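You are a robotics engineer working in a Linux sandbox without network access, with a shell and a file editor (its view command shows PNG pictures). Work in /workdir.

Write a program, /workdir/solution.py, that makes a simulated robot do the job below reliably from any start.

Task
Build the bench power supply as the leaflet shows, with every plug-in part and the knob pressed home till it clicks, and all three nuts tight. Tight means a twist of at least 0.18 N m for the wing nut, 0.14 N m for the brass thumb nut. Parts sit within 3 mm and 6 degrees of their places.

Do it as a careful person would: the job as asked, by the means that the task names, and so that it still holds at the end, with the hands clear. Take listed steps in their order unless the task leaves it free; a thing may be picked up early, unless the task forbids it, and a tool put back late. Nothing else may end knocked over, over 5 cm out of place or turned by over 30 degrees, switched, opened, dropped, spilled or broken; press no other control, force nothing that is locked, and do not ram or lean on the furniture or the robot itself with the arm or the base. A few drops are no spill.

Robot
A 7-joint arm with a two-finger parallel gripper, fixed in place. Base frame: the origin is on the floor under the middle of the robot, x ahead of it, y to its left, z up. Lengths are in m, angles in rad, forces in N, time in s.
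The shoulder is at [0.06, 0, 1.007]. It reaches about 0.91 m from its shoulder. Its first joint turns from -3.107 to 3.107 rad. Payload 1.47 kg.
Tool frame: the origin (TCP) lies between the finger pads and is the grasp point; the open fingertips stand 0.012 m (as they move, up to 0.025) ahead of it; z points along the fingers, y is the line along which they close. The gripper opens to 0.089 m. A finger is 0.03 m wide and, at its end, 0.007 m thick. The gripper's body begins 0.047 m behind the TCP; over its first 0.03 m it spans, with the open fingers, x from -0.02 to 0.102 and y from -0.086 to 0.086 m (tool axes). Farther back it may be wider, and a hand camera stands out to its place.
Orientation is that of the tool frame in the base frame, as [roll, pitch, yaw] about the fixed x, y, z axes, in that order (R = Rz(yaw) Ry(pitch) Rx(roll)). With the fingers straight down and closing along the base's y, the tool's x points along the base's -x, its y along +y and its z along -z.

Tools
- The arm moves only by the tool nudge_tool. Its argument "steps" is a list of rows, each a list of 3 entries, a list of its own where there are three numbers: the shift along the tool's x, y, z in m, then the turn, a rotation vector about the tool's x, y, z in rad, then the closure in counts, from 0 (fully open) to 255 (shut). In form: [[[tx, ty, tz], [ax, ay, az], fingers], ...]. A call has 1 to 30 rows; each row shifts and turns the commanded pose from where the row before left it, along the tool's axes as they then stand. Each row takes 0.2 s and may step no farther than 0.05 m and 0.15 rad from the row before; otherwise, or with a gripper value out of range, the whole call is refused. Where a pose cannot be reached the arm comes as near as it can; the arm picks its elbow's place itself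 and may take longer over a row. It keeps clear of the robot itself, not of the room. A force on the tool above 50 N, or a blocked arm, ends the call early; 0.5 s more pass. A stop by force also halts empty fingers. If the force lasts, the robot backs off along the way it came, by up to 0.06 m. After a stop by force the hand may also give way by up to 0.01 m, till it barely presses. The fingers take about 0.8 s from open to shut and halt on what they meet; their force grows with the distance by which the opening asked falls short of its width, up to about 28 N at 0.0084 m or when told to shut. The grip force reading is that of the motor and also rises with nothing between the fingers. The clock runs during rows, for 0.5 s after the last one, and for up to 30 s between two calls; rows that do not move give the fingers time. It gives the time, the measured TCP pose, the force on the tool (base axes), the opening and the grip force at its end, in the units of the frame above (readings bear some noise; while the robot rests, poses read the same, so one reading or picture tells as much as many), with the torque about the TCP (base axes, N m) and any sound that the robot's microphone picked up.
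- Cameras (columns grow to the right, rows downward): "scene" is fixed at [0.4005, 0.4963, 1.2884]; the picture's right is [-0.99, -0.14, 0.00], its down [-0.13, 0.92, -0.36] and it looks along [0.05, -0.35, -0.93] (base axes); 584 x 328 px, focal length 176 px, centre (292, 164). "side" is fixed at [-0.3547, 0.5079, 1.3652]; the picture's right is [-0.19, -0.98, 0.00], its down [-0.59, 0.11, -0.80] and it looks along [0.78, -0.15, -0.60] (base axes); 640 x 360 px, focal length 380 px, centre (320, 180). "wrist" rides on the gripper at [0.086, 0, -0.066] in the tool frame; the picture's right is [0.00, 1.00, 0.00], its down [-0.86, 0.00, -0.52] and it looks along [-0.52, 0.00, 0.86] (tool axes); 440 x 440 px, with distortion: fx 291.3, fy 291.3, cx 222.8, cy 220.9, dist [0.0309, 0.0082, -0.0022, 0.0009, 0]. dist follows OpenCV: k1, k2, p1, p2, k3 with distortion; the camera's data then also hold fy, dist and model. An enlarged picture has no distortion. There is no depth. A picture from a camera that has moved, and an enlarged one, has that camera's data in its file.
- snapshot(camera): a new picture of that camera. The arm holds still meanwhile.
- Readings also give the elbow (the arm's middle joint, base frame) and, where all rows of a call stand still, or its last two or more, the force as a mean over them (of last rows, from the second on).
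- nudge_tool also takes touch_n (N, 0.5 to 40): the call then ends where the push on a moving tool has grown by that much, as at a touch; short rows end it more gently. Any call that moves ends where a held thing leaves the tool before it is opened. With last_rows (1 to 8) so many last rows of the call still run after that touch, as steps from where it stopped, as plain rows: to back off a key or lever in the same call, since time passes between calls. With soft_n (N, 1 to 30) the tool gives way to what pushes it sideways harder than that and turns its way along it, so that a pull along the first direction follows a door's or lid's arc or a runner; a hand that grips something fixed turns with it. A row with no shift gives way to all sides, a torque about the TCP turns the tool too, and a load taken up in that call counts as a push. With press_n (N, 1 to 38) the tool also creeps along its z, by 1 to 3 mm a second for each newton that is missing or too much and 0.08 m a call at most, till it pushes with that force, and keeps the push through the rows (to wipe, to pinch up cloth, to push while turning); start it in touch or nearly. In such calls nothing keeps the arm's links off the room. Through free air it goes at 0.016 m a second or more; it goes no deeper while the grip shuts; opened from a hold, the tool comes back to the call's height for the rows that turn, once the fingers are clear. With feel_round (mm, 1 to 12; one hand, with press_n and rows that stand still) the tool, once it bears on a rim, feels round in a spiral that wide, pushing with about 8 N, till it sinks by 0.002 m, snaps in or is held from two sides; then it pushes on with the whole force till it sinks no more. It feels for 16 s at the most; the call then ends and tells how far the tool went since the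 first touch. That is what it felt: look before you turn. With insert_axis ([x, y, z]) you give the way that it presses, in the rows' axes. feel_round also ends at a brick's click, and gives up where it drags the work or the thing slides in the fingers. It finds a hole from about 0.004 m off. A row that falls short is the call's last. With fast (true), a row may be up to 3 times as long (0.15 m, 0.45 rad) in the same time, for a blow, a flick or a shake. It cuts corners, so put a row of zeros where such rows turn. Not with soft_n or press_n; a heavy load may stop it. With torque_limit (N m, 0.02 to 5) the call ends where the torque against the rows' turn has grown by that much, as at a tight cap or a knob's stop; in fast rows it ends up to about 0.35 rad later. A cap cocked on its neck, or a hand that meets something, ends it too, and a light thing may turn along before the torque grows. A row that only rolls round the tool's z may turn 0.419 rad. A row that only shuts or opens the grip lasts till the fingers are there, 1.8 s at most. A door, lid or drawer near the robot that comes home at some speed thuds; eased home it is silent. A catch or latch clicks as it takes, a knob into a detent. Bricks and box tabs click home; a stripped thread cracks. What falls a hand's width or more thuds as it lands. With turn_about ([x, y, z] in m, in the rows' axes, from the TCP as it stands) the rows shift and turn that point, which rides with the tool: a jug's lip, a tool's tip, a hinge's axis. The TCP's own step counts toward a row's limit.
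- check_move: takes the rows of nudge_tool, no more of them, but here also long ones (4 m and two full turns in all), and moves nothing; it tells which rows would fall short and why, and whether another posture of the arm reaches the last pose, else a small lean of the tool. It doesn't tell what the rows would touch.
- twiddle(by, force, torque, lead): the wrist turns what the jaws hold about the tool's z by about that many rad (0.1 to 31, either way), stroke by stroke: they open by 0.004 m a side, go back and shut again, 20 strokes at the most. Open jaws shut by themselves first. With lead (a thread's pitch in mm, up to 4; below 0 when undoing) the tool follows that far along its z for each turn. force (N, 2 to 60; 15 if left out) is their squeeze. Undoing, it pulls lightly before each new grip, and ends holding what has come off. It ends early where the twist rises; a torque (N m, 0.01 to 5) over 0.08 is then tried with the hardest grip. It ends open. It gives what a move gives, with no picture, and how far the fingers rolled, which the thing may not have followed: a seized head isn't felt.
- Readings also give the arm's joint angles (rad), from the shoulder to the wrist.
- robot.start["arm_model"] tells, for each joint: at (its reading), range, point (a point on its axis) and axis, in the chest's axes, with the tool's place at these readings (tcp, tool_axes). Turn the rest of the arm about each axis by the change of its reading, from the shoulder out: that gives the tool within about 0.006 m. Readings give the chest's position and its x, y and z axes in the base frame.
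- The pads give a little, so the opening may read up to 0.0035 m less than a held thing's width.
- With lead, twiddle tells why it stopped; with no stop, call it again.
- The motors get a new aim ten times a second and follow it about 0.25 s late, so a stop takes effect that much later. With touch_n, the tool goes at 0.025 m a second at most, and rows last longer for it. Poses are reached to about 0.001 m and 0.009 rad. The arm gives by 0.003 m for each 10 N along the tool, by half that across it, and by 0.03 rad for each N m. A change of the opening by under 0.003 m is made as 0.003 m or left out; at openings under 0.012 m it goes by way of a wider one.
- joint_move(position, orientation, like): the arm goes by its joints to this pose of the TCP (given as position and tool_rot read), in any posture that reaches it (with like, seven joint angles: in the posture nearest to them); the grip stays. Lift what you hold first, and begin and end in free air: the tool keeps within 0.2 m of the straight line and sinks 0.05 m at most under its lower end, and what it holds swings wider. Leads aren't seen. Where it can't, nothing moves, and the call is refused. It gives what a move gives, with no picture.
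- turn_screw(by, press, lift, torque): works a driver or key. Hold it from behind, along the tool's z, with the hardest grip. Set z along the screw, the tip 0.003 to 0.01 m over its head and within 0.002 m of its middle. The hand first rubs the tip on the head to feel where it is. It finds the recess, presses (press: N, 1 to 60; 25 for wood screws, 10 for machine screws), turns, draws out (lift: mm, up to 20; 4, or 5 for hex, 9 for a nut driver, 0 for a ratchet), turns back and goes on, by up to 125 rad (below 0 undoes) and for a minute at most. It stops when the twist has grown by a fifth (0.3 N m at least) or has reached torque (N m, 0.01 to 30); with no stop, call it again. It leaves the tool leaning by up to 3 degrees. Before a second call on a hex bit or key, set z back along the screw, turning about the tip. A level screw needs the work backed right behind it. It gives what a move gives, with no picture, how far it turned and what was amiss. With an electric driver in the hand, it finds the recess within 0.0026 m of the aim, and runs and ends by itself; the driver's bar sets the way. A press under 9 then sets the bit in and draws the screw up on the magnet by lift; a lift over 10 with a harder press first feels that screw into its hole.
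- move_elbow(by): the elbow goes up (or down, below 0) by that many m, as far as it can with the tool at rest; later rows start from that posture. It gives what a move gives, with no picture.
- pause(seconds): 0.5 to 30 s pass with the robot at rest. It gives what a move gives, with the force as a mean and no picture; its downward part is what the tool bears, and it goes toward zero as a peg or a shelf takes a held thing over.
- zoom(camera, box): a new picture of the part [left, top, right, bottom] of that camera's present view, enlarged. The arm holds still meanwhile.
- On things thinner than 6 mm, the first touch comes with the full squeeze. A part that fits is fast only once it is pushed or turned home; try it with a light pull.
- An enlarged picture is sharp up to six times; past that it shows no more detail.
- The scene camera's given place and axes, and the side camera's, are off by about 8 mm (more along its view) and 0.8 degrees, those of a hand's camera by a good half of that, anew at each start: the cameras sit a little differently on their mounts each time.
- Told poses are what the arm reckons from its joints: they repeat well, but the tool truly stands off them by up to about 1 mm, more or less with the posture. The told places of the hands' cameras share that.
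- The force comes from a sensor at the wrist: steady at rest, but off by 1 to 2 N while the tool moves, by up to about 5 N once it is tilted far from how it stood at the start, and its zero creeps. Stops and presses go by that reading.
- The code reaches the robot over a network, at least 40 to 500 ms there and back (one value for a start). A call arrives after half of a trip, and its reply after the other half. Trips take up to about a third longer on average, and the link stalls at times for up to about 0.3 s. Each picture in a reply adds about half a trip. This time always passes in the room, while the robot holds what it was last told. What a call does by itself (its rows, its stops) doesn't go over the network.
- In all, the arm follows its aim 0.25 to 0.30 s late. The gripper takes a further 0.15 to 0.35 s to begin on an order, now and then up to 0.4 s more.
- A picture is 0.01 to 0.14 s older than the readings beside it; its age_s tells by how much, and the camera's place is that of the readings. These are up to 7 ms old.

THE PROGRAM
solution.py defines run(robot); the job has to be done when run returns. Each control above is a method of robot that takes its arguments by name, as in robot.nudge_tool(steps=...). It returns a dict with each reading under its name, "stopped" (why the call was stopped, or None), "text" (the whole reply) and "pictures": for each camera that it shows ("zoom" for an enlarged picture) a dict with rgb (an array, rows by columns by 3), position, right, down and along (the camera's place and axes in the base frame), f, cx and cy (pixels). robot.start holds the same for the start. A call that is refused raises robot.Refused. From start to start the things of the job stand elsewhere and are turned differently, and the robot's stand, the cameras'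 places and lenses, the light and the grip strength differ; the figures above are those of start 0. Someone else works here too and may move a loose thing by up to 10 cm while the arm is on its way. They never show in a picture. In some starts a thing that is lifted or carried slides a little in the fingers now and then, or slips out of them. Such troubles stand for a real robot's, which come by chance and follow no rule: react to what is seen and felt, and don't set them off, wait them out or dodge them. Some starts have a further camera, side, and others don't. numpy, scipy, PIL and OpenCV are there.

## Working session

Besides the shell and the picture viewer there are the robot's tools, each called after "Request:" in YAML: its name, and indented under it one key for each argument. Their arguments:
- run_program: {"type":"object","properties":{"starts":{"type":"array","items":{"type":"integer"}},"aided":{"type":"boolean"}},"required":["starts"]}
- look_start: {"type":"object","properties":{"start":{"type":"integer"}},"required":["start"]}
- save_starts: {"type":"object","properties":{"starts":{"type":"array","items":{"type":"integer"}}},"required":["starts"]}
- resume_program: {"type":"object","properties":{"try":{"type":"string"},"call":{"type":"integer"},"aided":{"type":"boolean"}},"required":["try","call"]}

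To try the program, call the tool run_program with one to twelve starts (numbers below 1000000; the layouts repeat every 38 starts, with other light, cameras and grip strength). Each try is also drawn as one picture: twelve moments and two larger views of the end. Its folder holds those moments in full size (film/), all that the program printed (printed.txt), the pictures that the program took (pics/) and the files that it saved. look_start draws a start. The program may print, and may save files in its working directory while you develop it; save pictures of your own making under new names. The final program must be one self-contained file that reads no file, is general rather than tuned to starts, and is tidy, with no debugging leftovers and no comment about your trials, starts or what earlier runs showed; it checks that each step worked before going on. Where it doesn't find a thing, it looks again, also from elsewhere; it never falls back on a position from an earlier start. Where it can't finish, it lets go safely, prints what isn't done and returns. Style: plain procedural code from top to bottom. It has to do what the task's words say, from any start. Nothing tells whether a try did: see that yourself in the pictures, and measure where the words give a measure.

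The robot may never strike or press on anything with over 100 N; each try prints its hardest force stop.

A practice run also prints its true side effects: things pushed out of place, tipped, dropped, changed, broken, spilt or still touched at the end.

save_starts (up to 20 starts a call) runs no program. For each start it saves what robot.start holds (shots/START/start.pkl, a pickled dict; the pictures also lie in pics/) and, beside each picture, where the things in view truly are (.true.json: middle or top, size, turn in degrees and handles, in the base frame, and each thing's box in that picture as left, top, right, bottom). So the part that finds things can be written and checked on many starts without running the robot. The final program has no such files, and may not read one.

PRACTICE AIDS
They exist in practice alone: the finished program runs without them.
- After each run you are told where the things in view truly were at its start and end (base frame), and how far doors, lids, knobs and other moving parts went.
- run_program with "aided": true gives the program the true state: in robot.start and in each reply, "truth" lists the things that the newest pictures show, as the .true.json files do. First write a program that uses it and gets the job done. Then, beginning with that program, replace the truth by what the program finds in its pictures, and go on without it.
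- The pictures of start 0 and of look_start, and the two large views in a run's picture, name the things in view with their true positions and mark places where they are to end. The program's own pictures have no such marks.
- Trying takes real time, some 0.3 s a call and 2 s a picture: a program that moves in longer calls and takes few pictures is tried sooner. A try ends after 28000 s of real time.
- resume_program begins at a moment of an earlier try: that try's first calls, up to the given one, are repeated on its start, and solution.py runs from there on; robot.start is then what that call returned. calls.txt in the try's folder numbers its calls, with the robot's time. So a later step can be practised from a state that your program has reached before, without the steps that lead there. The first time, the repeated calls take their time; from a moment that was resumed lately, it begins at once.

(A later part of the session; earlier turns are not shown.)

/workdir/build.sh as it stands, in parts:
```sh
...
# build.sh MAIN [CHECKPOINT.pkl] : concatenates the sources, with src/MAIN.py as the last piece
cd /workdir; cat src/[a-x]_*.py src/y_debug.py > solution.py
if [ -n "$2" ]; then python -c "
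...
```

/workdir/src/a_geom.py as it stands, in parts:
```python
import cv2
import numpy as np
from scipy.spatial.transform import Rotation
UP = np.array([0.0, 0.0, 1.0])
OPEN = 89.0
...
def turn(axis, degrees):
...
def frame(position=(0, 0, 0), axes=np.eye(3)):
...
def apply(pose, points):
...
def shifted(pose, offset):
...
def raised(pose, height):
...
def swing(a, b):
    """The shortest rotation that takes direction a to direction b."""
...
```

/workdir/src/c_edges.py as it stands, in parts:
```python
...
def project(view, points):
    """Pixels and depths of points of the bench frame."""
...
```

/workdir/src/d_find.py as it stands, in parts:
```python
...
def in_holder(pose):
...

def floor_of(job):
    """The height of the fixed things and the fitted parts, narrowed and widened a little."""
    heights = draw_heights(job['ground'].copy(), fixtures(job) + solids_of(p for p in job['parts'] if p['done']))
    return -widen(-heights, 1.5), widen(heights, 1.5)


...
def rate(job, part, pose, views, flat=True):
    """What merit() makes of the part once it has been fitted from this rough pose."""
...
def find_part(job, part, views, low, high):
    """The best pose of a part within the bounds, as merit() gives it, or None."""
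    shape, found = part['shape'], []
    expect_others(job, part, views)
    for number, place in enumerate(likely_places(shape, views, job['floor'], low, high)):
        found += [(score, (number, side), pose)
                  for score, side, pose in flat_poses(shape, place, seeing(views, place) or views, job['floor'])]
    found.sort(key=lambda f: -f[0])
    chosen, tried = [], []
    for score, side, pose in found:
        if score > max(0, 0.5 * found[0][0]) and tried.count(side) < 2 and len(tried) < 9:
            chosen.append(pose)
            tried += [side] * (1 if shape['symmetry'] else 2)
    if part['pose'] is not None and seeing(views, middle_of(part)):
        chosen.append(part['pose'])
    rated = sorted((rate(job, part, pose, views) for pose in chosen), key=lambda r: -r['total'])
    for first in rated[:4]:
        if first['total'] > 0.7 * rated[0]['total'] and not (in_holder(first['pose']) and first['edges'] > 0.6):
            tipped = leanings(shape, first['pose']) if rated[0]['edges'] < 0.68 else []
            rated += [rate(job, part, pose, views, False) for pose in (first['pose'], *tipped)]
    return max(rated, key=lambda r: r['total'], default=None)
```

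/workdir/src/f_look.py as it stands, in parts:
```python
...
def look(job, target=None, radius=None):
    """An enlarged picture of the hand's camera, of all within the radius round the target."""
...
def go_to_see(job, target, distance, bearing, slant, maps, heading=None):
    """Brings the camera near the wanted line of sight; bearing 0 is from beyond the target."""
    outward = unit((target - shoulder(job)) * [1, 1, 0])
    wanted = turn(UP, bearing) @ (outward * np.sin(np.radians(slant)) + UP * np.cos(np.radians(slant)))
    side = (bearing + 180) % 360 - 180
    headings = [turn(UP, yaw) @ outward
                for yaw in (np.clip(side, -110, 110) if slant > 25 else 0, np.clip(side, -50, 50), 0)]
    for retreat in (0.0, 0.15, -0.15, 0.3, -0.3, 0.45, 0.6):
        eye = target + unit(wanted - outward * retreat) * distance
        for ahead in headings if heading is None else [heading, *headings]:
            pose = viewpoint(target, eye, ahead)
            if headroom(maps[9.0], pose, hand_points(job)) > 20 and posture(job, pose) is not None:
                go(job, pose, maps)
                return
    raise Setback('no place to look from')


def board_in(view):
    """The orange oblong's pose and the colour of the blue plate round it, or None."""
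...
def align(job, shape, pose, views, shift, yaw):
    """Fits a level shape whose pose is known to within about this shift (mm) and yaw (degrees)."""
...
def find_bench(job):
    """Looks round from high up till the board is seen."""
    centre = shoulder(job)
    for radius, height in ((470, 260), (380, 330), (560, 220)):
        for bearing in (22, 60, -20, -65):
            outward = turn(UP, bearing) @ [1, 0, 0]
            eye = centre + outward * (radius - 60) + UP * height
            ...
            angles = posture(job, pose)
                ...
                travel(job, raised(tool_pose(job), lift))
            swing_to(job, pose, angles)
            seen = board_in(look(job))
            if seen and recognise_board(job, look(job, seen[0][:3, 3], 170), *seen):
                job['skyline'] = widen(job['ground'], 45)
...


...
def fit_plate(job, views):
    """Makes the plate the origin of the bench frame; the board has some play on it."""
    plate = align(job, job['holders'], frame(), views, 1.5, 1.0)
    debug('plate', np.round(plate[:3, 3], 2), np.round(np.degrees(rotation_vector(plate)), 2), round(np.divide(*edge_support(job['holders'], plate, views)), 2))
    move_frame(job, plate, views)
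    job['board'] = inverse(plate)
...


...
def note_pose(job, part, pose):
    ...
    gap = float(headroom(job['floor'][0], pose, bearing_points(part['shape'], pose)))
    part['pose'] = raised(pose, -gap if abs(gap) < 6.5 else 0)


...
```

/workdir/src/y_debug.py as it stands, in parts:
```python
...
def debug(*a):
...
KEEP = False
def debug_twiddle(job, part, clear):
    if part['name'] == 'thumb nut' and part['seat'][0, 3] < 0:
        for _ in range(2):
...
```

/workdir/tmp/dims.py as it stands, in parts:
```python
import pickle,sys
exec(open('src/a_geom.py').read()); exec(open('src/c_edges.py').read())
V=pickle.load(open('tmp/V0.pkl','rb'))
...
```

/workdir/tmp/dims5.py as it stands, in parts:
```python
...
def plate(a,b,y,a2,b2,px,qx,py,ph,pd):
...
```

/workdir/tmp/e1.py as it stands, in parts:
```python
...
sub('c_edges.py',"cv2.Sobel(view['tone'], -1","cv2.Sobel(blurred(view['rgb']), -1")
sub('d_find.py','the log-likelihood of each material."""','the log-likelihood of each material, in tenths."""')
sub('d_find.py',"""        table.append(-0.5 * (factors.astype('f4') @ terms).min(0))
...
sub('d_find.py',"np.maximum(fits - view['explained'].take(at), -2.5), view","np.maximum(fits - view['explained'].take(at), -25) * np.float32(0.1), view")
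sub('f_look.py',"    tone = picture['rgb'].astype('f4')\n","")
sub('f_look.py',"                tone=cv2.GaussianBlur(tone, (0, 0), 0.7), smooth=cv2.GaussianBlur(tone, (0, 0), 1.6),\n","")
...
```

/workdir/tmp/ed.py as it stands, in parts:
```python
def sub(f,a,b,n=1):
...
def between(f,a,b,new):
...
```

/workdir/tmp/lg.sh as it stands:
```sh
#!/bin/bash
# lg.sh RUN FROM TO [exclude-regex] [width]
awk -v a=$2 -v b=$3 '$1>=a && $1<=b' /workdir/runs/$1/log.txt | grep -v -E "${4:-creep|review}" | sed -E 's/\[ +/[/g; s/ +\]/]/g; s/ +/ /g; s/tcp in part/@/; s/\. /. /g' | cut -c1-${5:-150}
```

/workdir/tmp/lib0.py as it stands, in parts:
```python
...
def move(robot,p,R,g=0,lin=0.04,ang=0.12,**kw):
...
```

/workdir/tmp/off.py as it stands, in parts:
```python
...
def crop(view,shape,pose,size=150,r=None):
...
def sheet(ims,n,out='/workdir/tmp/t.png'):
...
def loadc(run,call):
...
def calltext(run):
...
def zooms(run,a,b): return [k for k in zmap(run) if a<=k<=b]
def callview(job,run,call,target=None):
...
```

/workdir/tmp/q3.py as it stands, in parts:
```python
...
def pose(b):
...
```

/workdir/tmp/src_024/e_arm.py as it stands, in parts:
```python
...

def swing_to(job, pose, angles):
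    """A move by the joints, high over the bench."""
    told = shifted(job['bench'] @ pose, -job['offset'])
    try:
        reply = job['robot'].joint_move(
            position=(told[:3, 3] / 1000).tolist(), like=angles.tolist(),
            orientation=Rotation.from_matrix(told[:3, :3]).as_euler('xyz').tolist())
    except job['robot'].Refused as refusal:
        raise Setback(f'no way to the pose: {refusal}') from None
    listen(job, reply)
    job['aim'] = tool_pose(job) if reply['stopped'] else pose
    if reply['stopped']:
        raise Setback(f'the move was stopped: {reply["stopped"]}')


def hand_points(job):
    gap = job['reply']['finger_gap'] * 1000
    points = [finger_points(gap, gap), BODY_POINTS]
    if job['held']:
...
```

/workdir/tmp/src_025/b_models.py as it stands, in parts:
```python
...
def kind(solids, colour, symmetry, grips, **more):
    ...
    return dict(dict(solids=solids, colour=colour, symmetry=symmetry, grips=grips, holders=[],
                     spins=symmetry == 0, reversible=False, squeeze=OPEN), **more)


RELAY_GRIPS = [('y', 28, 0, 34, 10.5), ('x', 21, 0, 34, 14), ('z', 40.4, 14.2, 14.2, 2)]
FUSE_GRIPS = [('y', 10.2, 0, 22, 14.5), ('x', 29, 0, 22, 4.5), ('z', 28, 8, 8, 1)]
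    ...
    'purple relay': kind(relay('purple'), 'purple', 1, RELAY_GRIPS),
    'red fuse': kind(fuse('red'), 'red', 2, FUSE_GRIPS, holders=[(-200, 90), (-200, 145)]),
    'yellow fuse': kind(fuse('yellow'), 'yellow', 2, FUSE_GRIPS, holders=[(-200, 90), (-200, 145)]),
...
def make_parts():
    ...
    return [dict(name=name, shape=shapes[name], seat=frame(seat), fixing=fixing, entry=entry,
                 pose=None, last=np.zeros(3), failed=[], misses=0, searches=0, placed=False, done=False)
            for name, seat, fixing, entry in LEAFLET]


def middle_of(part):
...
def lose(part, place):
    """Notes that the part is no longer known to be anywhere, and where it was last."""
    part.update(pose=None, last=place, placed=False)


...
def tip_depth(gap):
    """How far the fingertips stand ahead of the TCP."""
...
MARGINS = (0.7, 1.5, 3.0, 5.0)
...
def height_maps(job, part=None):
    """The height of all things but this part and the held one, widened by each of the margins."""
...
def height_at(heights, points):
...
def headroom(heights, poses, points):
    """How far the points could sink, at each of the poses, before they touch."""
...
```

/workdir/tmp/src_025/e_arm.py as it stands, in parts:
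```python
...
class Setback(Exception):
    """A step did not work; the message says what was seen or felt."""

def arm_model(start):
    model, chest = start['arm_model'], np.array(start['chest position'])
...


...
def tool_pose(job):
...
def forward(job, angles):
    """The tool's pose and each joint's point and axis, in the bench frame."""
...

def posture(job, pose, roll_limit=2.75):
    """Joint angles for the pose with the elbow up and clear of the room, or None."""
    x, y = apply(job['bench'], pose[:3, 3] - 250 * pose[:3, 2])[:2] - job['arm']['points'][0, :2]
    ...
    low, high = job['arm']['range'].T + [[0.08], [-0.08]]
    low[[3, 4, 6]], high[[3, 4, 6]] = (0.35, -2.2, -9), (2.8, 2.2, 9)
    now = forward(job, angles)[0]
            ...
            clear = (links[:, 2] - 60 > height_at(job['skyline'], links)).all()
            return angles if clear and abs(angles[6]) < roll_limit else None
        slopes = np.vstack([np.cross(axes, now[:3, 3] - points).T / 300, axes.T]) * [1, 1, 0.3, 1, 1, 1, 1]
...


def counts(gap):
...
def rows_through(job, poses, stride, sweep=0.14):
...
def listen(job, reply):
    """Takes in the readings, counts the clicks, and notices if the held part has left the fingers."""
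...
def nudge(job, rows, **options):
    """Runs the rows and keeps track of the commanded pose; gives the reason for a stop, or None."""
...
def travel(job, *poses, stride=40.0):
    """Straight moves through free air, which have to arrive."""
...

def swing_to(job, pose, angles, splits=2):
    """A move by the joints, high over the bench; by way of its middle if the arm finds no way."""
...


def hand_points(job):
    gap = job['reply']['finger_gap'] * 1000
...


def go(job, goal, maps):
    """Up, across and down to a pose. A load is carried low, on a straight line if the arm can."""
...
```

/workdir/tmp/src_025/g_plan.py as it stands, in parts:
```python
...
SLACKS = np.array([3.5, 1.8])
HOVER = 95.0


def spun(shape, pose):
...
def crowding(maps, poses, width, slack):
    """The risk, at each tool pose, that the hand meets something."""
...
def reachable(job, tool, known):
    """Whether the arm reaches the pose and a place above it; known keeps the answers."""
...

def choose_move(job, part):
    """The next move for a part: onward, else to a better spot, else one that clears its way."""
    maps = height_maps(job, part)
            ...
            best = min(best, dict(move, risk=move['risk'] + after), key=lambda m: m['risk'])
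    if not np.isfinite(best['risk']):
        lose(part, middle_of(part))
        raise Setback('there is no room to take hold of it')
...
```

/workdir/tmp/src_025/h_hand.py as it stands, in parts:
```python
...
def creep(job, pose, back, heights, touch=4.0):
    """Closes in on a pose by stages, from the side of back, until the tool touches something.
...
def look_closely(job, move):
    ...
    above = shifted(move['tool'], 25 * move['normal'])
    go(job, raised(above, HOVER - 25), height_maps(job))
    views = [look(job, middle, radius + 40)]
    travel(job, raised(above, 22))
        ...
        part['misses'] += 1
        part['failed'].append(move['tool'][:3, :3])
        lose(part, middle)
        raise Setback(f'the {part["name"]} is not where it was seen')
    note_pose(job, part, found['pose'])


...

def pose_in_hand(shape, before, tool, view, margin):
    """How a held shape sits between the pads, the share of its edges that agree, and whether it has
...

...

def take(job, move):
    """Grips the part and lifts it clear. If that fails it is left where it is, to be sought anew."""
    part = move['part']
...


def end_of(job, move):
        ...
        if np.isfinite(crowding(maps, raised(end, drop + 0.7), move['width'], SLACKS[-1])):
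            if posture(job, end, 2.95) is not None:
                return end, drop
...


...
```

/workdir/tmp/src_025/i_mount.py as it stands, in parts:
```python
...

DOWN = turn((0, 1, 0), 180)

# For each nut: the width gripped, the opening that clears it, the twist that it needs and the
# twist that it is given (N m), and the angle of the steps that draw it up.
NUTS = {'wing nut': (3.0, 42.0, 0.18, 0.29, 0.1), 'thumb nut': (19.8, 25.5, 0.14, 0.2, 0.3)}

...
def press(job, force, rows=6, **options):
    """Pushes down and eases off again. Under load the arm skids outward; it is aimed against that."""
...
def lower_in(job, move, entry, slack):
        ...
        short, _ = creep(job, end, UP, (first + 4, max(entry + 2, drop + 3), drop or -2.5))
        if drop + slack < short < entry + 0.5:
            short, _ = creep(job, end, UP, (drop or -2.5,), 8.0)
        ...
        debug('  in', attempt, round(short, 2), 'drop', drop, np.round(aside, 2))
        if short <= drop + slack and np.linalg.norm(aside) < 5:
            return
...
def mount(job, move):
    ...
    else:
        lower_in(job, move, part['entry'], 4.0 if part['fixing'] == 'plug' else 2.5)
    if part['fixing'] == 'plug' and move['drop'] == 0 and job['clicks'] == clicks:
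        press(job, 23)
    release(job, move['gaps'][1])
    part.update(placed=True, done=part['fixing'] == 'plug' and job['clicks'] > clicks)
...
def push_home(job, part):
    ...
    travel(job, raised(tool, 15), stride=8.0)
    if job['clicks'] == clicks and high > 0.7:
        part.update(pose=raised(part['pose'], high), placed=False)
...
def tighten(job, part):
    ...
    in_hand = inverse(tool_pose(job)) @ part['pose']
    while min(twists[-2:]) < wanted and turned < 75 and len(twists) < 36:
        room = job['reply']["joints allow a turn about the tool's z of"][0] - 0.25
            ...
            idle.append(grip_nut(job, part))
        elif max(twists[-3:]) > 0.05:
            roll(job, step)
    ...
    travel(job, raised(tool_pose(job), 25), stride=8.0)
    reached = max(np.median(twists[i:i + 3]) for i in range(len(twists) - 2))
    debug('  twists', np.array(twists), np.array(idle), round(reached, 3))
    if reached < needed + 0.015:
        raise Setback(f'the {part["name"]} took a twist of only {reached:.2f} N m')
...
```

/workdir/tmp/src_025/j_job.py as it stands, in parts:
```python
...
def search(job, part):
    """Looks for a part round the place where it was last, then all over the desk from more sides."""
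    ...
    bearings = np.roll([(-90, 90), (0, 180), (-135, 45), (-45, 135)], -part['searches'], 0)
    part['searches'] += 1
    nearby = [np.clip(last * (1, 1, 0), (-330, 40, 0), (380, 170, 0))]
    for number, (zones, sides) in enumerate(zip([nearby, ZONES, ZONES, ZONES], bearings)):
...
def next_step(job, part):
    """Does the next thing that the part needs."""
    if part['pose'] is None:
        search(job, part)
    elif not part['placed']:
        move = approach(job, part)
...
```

View /workdir/tmp/t.png

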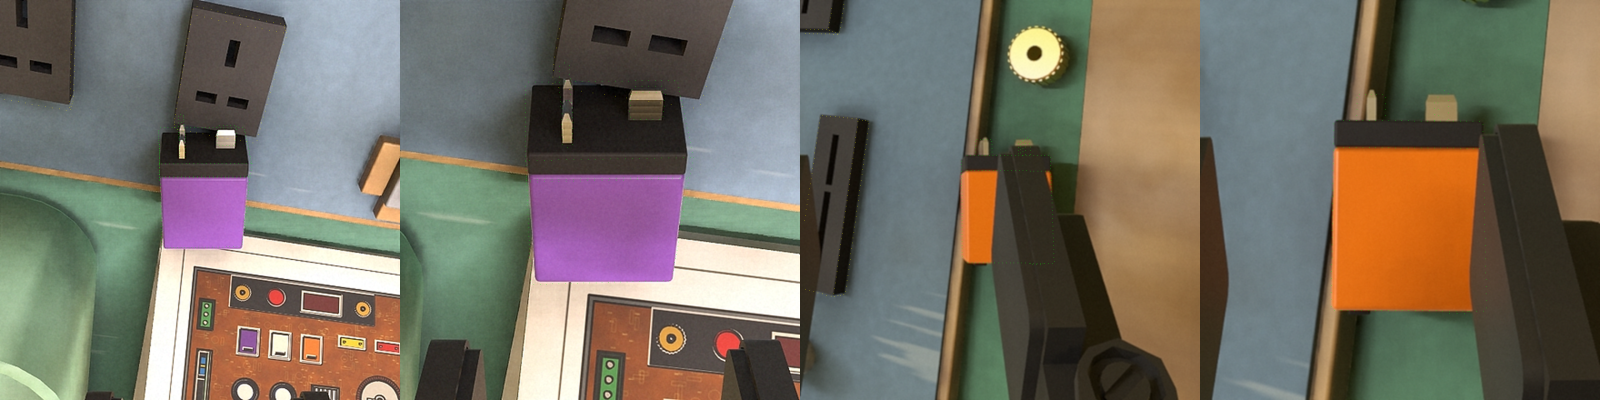

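```bash
cd /workdir/tmp; python - <<'E'
from ed import *
sub('d_find.py','''def floor_of(job):''','''def laid_flat(job, shape, pose, eye):
    """The pose, levelled and moved along the line of sight till it lies on the bare ground."""
    middle, side = apply(pose, shape['middle']), pose[:3, np.abs(pose[2, :3]).argmax()]
    axes = swing(side * np.sign(side[2]) + 1e-9, UP) @ pose[:3, :3]
    height = height_at(job['ground'], middle) - ((shape['corners'] - shape['middle']) @ axes[2]).min()
    return frame(eye + (middle - eye) * (height - eye[2]) / (middle - eye)[2], axes) @ frame(-shape['middle'])


def floor_of(job):''')
sub('d_find.py','''    for first in rated[:4]:
        if first['total'] > 0.7 * rated[0]['total'] and not (in_holder(first['pose']) and first['edges'] > 0.6):
''','''    for first in rated[:4]:
        if first['total'] > 0.7 * rated[0]['total'] and not (in_holder(first['pose']) and first['edges'] > 0.6):
            low = laid_flat(job, shape, first['pose'], np.mean([view['camera'][:3, 3] for view in views], 0))
            rated += [rate(job, part, low, views)] if (first['pose'] - low)[2, 3] > 1.5 else []
''')
sub('f_look.py',"-gap if abs(gap) < 6.5 else 0","-gap if -2.5 < gap < 6.5 else 0")
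sub('f_look.py',"""    plate = align(job, job['holders'], frame(), views, 1.5, 1.0)
""","""    plate = align(job, job['holders'], frame(), views, 1.5, 1.0)
    plate[2, 3] = 0.0
""")
E
../build.sh z_dev; python t2.py | sort -k4 | tail -3; ./lg.sh 025_start2 120 175 'creep|review' 150; cat > t3.py <<'E'
from off import *
run='025_start2'; job=loadc(run,124); part=job['parts'][3]; m=middle_of(part); print(m,part['pose'][:3,:3])
for p in job['parts']:
    if p['pose'] is not None and np.linalg.norm(middle_of(p)-m)<90: print(p['name'],middle_of(p),p['pose'][2,:3])
V=[callview(job,run,k) for k in zooms(run,126,136)]; V=sorted(V,key=lambda v:np.abs(project(v,m)[0]-220).max())[:2]
sheet([crop(v,part['shape'],part['pose'],330,70) for v in V],2)
E
python t3.py
```

```text
   True c0.40 e0.59 t26.1 [201.01 246.1   15.46] [ 1.  0. -0.]
   False c0.49 e0.64 t29.2 [201.71 246.07  13.9 ] [ 1.    0.05 -0.07]
   False c0.49 e0.65 t29.7 [201.7  246.16  13.82] [ 1.    0.05 -0.06]
 121 in 0 3.61 drop 4.0 [0.21 -0.22]
 125 seat clamp disc c-0.04 e0.82 [-96.37 208.52 45.47] up [-0. -0. 1.] [0.14 -0.02 0.15] [-0.28 0.07 -0.78]
 125 rise 1.05
 125 CHECKPOINT clamp disc clock 180 cpu 113 real 907
 125 SETBACK wing nut there is no room to take hold of it
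 125 CHECKPOINT setback clock 180 cpu 119 real 913
 137 search wing nut c0.83 e0.71 LEAN [-199.96 127.35 6.81] up [-0.33 0.94 0.01]
 137 search wing nut c0.83 e0.71 LEAN [-199.96 127.36 6.81] up [-0.33 0.94 0.02]
 137 SETBACK wing nut there is no room to take hold of it
 137 CHECKPOINT setback clock 195 cpu 140 real 950
 147 search wing nut c0.72 e0.70 LEAN [-200.11 127.46 6.1] up [-0.31 0.95 0.02]
 147 search wing nut c0.72 e0.70 LEAN [-200.11 127.45 6.1] up [-0.31 0.95 0.02]
 147 SETBACK wing nut there is no room to take hold of it
 147 CHECKPOINT setback clock 226 cpu 172 real 1012
 157 search wing nut c0.80 e0.75 LEAN [-199.98 127.12 6.47] up [-0.29 0.96 0.02]
 157 search wing nut c0.80 e0.74 LEAN [-200. 127.18 6.42] up [-0.28 0.96 -0.01]
 157 SETBACK wing nut there is no room to take hold of it
 157 CHECKPOINT setback clock 264 cpu 201 real 1071
 157 move capacitor turn 0.03 30l 60h w 25 drop 0.0 [32. 32.] @ [-0. 18.43 32.14] to [-150. 14. 0.]
 161 close capacitor c0.58 e0.92 [248.03 33.99 12.36] up [-0. 1. -0.] [1.38 1.9 -0.08] [-0. -0. -0.15]
 161 move capacitor turn 0.02 30l 60h w 25 drop 0.0 [32. 32.] @ [-0. 18.43 32.14] to [-150. 14. 0.]
 166 grip 25 24.5 27.6 [-0.3, 0.1, 0.4] short 0.34 False
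 167 SLID capacitor c0.00 e0.96 [247.89 34.28 11.56] up [-0. 1. -0.] [0.02 -0.29 1.06] [-0.01 -0.12 -0.01]
 173 held capacitor c0.00 e0.94 [-148.14 13.91 39.3] up [0. 0. 1.] [-0.01 0.03 -0.] [-0.01 -0. -0.03]
 175 down -0.29 True
[-200.2   127.18    6.93] [[-0.94 -0.34 -0.1 ]
 [-0.09 -0.05  0.99]
 [-0.34  0.94  0.02]]
wing nut [-200.2   127.18    6.93] [-0.34  0.94  0.02]
yellow fuse [-246.47  119.8     5.1 ] [0. 1. 0.]
red fuse [-191.93  184.29    5.  ] [0.02 1.   0.03]
knob [-244.1    68.13    8.53] [ 0. -0.  1.]
```

View /workdir/tmp/t.png

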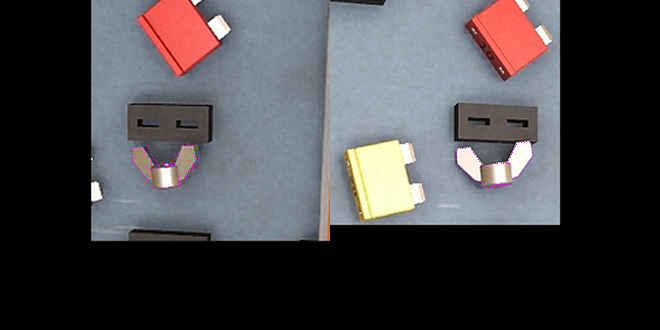

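```bash
cd /workdir/tmp; grep -h REFUSED ../runs/02[45]*/log.txt | sed -E 's/ +/ /g' | cut -c1-150; for c in 615 616; do grep -A1 -E "^$c " ../runs/025_start2/calls_full.txt | cut -c1-300; done; ./lg.sh 025_start2 606 618 'review' 150 | grep -v REFUSED; python - <<'E'
from off import *
job=loadc('025_start2',600); print(job['arm']['range'].T); print(job['arm']['points'])
import re
A=[]
for f in glob.glob('../runs/025*/calls_full.txt'):
    for a,b in calltext(f.split('/')[2]).values():
        if 'joint_move' in a: A.append(json.loads(re.search(r'joint angles: (\[.*?\])',b)[1])+json.loads(re.search(r"'like': (\[.*?\])",a)[1]))
A=np.array(A); print(len(A)); print(np.percentile(A[:,7:],[0,2,10,50,90,98,100],axis=0)); print(np.percentile(np.abs(A[:,7:]-A[:,:7]).max(1),[50,90,99,100]))
E
```

```text
 614 REFUSED [ 0.61 1.12 -0.01 0.6 -0.37 1.95 2.49] [0.284, 0.492, 0.164, 1.752, -0.089, 0.902, -0.726]
 616 REFUSED [ 0.61 1.12 -0.01 0.6 -0.37 1.95 2.49] [0.536, 0.768, -0.065, 1.058, -0.133, 1.571, 0.81]
 618 REFUSED [ 0.61 1.12 -0.01 0.6 -0.37 1.95 2.49] [0.583, 0.951, -0.061, 0.761, -0.236, 1.819, 1.628]
 520 REFUSED [-0.93 -1.08 -0.01 2.76 0.63 1.23 -1.02] [0.866, -0.054, 0.063, 1.862, -0.436, 1.377, 0.976]
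 522 REFUSED [-0.93 -1.08 -0.01 2.76 0.63 1.23 -1.02] [-0.019, -0.567, 0.023, 2.295, 0.094, 1.316, -0.019]
 524 REFUSED [-0.93 -1.08 -0.01 2.76 0.63 1.23 -1.02] [-0.449, -0.829, -0.012, 2.508, 0.349, 1.283, -0.504]
 545 REFUSED [-0.93 -1.08 -0.01 2.76 0.63 1.23 -1.02] [0.859, -0.056, 0.066, 1.868, -0.431, 1.374, 0.976]
 547 REFUSED [-0.93 -1.08 -0.01 2.76 0.63 1.23 -1.02] [-0.028, -0.571, 0.024, 2.299, 0.098, 1.316, -0.019]
 549 REFUSED [-0.93 -1.08 -0.01 2.76 0.63 1.23 -1.02] [-0.45, -0.827, -0.012, 2.506, 0.347, 1.288, -0.501]
615 joint_move {'position': [0.609996559400175, 0.2511166468214166, 0.9160510043759508], 'like': [0.44670984999270347, 0.8064145312032558, 0.078546723852796, 1.175397393195715, -0.22924018705673338, 1.425039645683399, 0.8813485269965144], 'orientation': [2.8364408442805864, 0.048053775648112085, -0.
    clock: 1107.0 | position: [0.6103, 0.2514, 0.9156] | tool_rot: [2.834, 0.049, -0.318] | ft_force: [-1.0, 0.5, -0.4] | wrist_torque: [-0.1, -0.12, 0.05] | finger_gap: 0.0353 | grip_force: 0.1 | joint angles: [0.536, 0.768, -0.065, 1.058, -0.133, 1.571, 0.81] | elbow: [0.2689, 0.12, 1.1811] | ches
 608 held white relay c0.00 e0.89 [275.77 139.7 27.55] up [1. 0.01 -0.] [0.07 -0.04 0.07] [-0.03 0. 0.05]
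 609 creep 5 [0.6 -0.34 -1.05] [0.01 0.09 0.12] [-0.9, 0.3, -0.5] None
 610 creep -3 [0.24 0.58 3.05] [0.12 0.14 0.12] [-1.0, 0.4, 0.5] stopped in row 6: the for
 610 down 0.05 True
 612 move white relay turn 0.03 36h 53l w 28 drop 0.0 [35. 35.] @ [20.8 0. 32.68] to [276. 20. 6.]
 618 SETBACK white relay no way to the pose: it found no way there; nothing moved
 618 CHECKPOINT setback clock 1109 cpu 320 real 2320
 618 move white relay turn 0.02 36h 53l w 28 drop 0.0 [35. 35.] @ [20.8 0. 32.68] to [276. 20. 6.]
[[-3.05 -2.02 -3.05 -0.05 -3.05 -1.66 -3.05]
 [ 3.05  2.06  3.05  3.16  3.05  3.11  3.05]]
[[  59.9    0.1 1007.2]
 [  59.9    0.1 1007.2]
 [  21.4 -221.6 1194.8]
 [  63.4 -205.8 1222.1]
 [ 341.6  -10.8 1310.7]
 [ 341.6  -10.8 1310.7]
 [ 397.7   40.3 1213.6]]
399
[[-1.43 -1.18 -0.07  0.6  -1.76 -0.88 -2.7 ]
 [-1.1  -0.83 -0.01  0.85 -0.8   0.19 -2.18]
 [-0.52 -0.67 -0.    1.27 -0.57  0.62 -1.35]
 [ 0.54  0.06 -0.    2.01  0.    1.07  0.  ]
 [ 1.41  0.59  0.    2.53  0.61  1.4   1.57]
 [ 1.81  0.93  0.02  2.73  0.94  1.64  2.36]
 [ 1.94  1.12  0.08  2.8   1.46  2.03  2.66]]
[0.04 0.12 0.38 0.76]
```

```bash
cd /workdir/tmp; cat > e2.py <<'E'
from ed import *
# --- nuts
sub('i_mount.py',"    debug_twiddle(job, part, clear)\n","")
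between('y_debug.py',"def debug_twiddle",None,"")
sub('i_mount.py',"(19.8, 25.5, 0.14, 0.2, 0.3)","(19.8, 25.5, 0.14, 0.21, 0.3)")
sub('i_mount.py',"while min(twists[-2:]) < wanted and turned < 75 and len(twists) < 36:","while sorted(twists)[-2] < wanted and turned < 75 and len(twists) < 30:")
sub('i_mount.py',"    reached = max(np.median(twists[i:i + 3]) for i in range(len(twists) - 2))\n","    reached = sorted(twists)[-2]\n")
sub('i_mount.py',"reached < needed + 0.015","reached < needed + 0.04")
sub('i_mount.py',"elif max(twists[-3:]) > 0.05:","elif max(twists[-4:]) > 0.05:")
# --- arm
sub('e_arm.py','''def arm_model(start):''','''class NoWay(Setback):
    """The arm cannot get to a pose."""


def arm_model(start):''')
sub('e_arm.py','''def posture(job, pose, roll_limit=2.75):
    """Joint angles for the pose with the elbow up and clear of the room, or None."""''','''def posture(job, pose, spare=0.15):
    """Joint angles for the pose with the elbow up and clear of the room, or None. The elbow and the
    last joint keep this much to spare."""''')
sub('e_arm.py',"(0.35, -2.2, -9), (2.8, 2.2, 9)","(0.35 + spare, -2.2, -9), (2.87 - spare, 2.2, 9)")
sub('e_arm.py',"abs(angles[6]) < roll_limit","abs(angles[6]) < 2.93 - spare")
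sub('h_hand.py',"posture(job, end, 2.95)","posture(job, end, 0.0)")
between('e_arm.py',"def swing_to(","def hand_points",'''def swing_to(job, pose, angles):
    """A move by the joints, high over the bench; gives whether the arm found a way."""
    told = shifted(job['bench'] @ pose, -job['offset'])
    try:
        reply = job['robot'].joint_move(
            position=(told[:3, 3] / 1000).tolist(), like=angles.tolist(),
            orientation=Rotation.from_matrix(told[:3, :3]).as_euler('xyz').tolist())
    except job['robot'].Refused:
        debug('REFUSED', angles, job['reply']['joint angles'])
        return False
    listen(job, reply)
    job['aim'] = tool_pose(job) if reply['stopped'] else pose
    if reply['stopped']:
        raise Setback(f'the move was stopped: {reply["stopped"]}')
    return True


''')
between('e_arm.py',"def go(job",None,'''def ways_to(job, goal, angles):
    """Tool poses from here to the goal: as the joints swing, in a straight line, and densely on that line."""
    start, now = job['aim'], np.array(job['reply']['joint angles'])
    count = int(max(np.linalg.norm((goal - start)[:2, 3]) / 36, np.abs(angles - now).sum() / 0.3,
                    np.abs(angles - now).max() / 0.13)) + 2
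    arc = np.array([forward(job, between)[0] for between in np.linspace(now, angles, count)])
    line = arc.copy()
    line[:, :3, 3] = np.linspace(start[:3, 3], goal[:3, 3], count)
    line[0], line[-1] = start, goal
    return arc, line, np.array([shifted(a, (b - a)[:3, 3] * share)
                                for a, b in zip(line, line[1:]) for share in (0, 0.33, 0.67, 1)])


def glide(job, goal, angles, maps):
    """Goes to the pose on a straight, low line, if the arm can; gives whether it did."""
    _, line, dense = ways_to(job, goal, angles)
    room = headroom(maps[9.0], dense, hand_points(job))
    if room.min() < 10:
        line[:, 2, 3] = (dense[:, 2, 3] + 12 - room).max()
    line[1:-1, 2, 3] = np.maximum(line[1:-1, 2, 3], line[[0, -1], 2, 3].min())
    rows = rows_through(job, line[::-1][::len(line) // 14 + 1][::-1], 1000.0, 3.0)
    if 'would fall short' in job['robot'].check_move(steps=rows):
        return False
    for leg in ([line[0]], line[1:], [goal]):
        if len(leg) > 1 or abs((leg[0] - job['aim'])[2, 3]) > 1:
            travel(job, *leg)
    return True


def go(job, goal, maps):
    """Up, across and down to a pose. A load is carried low if it can be. Where the arm finds no
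    way by its joints, it swings part of the way and does the rest in a line."""
    angles, now = posture(job, goal, 0.0), np.array(job['reply']['joint angles'])
    if angles is None:
        raise NoWay('the pose is out of reach')
    if (job['held'] or np.abs(angles - now).max() < 0.25) and glide(job, goal, angles, maps):
        return
    arc, _, dense = ways_to(job, goal, angles)
    lift = max(0.0, 45 - headroom(maps[9.0], np.concatenate([arc, dense]), hand_points(job)).min())
    if lift > 0:
        travel(job, raised(job['aim'], lift))
    if swing_to(job, raised(goal, lift), angles):
        return travel(job, goal) if lift > 0 else None
    for share in (0.8, 0.5):
        part_way = now + (angles - now) * share
        if swing_to(job, raised(forward(job, part_way)[0], lift), part_way):
            break
    if not glide(job, goal, angles, maps):
        raise NoWay('the arm finds no way to the pose')
''')
sub('f_look.py',"""                go(job, pose, maps)
                return
""","""                with suppress(NoWay):
                    return go(job, pose, maps)
""")
sub('a_geom.py',"import cv2\n","from contextlib import suppress\n\nimport cv2\n")
sub('f_look.py',"""            swing_to(job, pose, angles)
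            seen = board_in(look(job))
""","""            seen = swing_to(job, pose, angles) and board_in(look(job))
""")
# --- lost parts first
sub('b_models.py',"part.update(pose=None, last=place, placed=False)","part.update(pose=None, last=place, placed=False, sought=False)")
sub('b_models.py',"failed=[], misses=0, searches=0, placed=False, done=False)","failed=[], misses=0, searches=0, sought=False,\n                 placed=False, done=False)")
sub('j_job.py',"    part['searches'] += 1\n","    part.update(searches=part['searches'] + 1, sought=True)\n")
between('j_job.py','''    """Does the next thing that the part needs."""''',"    elif not part['placed']",'''    """Does the next thing that the part needs. Any part that is lost is sought first."""
    lost = [p for p in job['parts'] if p['pose'] is None and (p is part or not p['sought'])]
    if lost:
        search(job, lost[0])
''')
sub('j_job.py',"""        take(job, move)
        {'mount'""","""        if move['purpose'] == 'drag':
            return drag(job, move)
        take(job, move)
        {'mount'""")
# --- drag
sub('g_plan.py','''def choose_move(job, part):
    """The next move for a part: onward, else to a better spot, else one that clears its way."""''','''def dragging_move(job, part, maps):
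    """A move that drags the part by its top, with the shut fingertips, to where it has more room."""
    points = apply(part['pose'], part['shape']['hull'])
    heights, foot = maps[MARGINS[0]], height_at(job['ground'], middle_of(part))
    room = cv2.distanceTransform((np.abs(heights - foot) < 0.5).astype('u1'), cv2.DIST_L2, 5)
    top = points[points[:, 2] > points[:, 2].max() - 1].mean(0) + UP * tip_depth(0)
    ways = [np.linspace(0, turn(UP, angle) @ (20, 0, 0), 6) for angle in range(0, 360, 20)]
    gains = [np.minimum(height_at(room, points + way[-1]), 20).mean()
             - np.minimum(height_at(room, points), 20).mean() for way in ways]
    for i in np.argsort(gains)[::-1]:
        clear = headroom(heights, [frame(shift) for shift in ways[i][1:]], points).min() > -1.5
        for yaw in range(0, 360, 30) if clear and gains[i] > 2 else ():
            tools = np.array([frame(top + shift, turn(UP, yaw) @ DOWN) for shift in ways[i]])
            if crowding(maps, raised(tools, -1.0), 0.0, 0.5).max() < 0.5 and reachable(job, tools[0], {}):
                return dict(part=part, purpose='drag', risk=0.6, tool=tools[0], end=tools[-1], normal=UP, width=0.0,
                            gaps=(0.0, 0.0), drop=0.0, pose=shifted(part['pose'], ways[i][-1]))
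    return dict(risk=np.inf)


def choose_move(job, part):
    """The next move for a part: onward, else to a better spot, else one that clears its way, else a drag."""''')
sub('g_plan.py','''    if not np.isfinite(best['risk']):
''','''    if best['risk'] > 0.6:
        best = min(best, dragging_move(job, part, height_maps(job, part)), key=lambda m: m['risk'])
    if not np.isfinite(best['risk']):
''')
sub('i_mount.py',"DOWN = turn((0, 1, 0), 180)\n\n","")
sub('g_plan.py',"HOVER = 95.0\n","HOVER = 95.0\nDOWN = turn((0, 1, 0), 180)\n")
sub('h_hand.py','''def pose_in_hand(''','''def drag(job, move):
    """Draws a part away from what hems it in, with a light push on its top."""
    part = move['part']
    travel(job, raised(move['tool'], 10))
    short, touched = creep(job, move['tool'], UP, (5, -3), 2.5)
    if touched and short < 3:
        way = job['aim'][:3, :3].T @ (move['end'] - move['tool'])[:3, 3]
        nudge(job, [[(way / 10000).tolist(), [0, 0, 0], counts(0.0)]] * 10, press_n=3)
        part['pose'] = move['pose']
    debug('  dragged', short, touched)
    travel(job, raised(job['aim'], 20), stride=8.0)


def pose_in_hand(''')
sub('h_hand.py',"""    go(job, raised(above, HOVER - 25), height_maps(job))
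    views""","""    part['failed'].append(move['tool'][:3, :3])
    go(job, raised(above, HOVER - 25), height_maps(job))
    views""")
sub('h_hand.py',"""        part['failed'].append(move['tool'][:3, :3])
        lose(part, middle)
        raise Setback(f'the {part["name"]} is not where it was seen')
""","""        lose(part, middle)
        raise Setback(f'the {part["name"]} is not where it was seen')
    part['failed'].pop()
""")
# --- plugs
sub('b_models.py',"spins=symmetry == 0, reversible=False, squeeze=OPEN)","spins=symmetry == 0, reversible=False, squeeze=OPEN, slack=4.0)")
for c in ('orange','white','purple'): sub('b_models.py',f"'{c}', 1, RELAY_GRIPS)",f"'{c}', 1, RELAY_GRIPS, slack=6.8)")
sub('b_models.py',"2, FUSE_GRIPS, holders","2, FUSE_GRIPS, slack=6.8, holders",2)
between('i_mount.py',"        if drop + slack < short < entry + 0.5","        *aside","""        depth = max(slack, drop + min(slack, 2.5))
        if depth < short < entry + 0.5:
            short, _ = creep(job, end, UP, (drop or -2.5,), 8.0)
        if depth < short < entry + 3.5:
            press(job, 9, feel_round=2.0 + attempt)
""")
sub('i_mount.py',"if short <= drop + slack and","if short <= depth and")
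sub('i_mount.py',"4.0 if part['fixing'] == 'plug' else 2.5)","part['shape']['slack'] if part['fixing'] == 'plug' else 2.5)")
sub('i_mount.py',"""    if part['fixing'] == 'plug' and move['drop'] == 0 and job['clicks'] == clicks:
        press(job, 23)
""","""    plan = {'orange relay': [(12, {}), (17, {})], 'white relay': [(23, dict(soft_n=3))], 'yellow fuse': [(12, {}), (17, {})], 'red fuse': [(23, dict(soft_n=3))]}.get(part['name'], [])
    for force, options in plan + [(23, {}), (23, dict(feel_round=2.0))]:
        if part['fixing'] == 'plug' and move['drop'] == 0 and job['clicks'] == clicks:
            press(job, force, **options)
""")
sub('i_mount.py',"if job['clicks'] == clicks and high > 0.7:","if job['clicks'] == clicks and not -1.2 < high < 0.7:")
E
python e2.py && sed -i 's/^PATIENCE, LIMIT, WANTED.*/PATIENCE, LIMIT, WANTED = 4, 2700, [3, *range(8, 20)]/' ../src/z_dev.py && ../build.sh z_dev && cat > t3.py <<'E'
from off import *
run='025_start2'; job=loadc(run,124); job['parts'][2]['done']=job['parts'][2]['placed']=True; part=job['parts'][3]; job['reply']['clock']=0
t=time.time(); m=choose_move(job,part); print(m['purpose'],m['risk'],m['tool'][:3],m['end'][:3,3],time.time()-t)
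part['pose']=m['pose']; m=choose_move(job,part); print(m['purpose'],m['risk'])
E
python t3.py
```

```text
drag 0.6 [[  -1.      0.      0.   -195.73]
 [   0.      1.      0.    126.72]
 [  -0.      0.     -1.     37.54]] [-176.93  119.88   37.54] 2.4043679237365723
shift 0.32657511196161204
```

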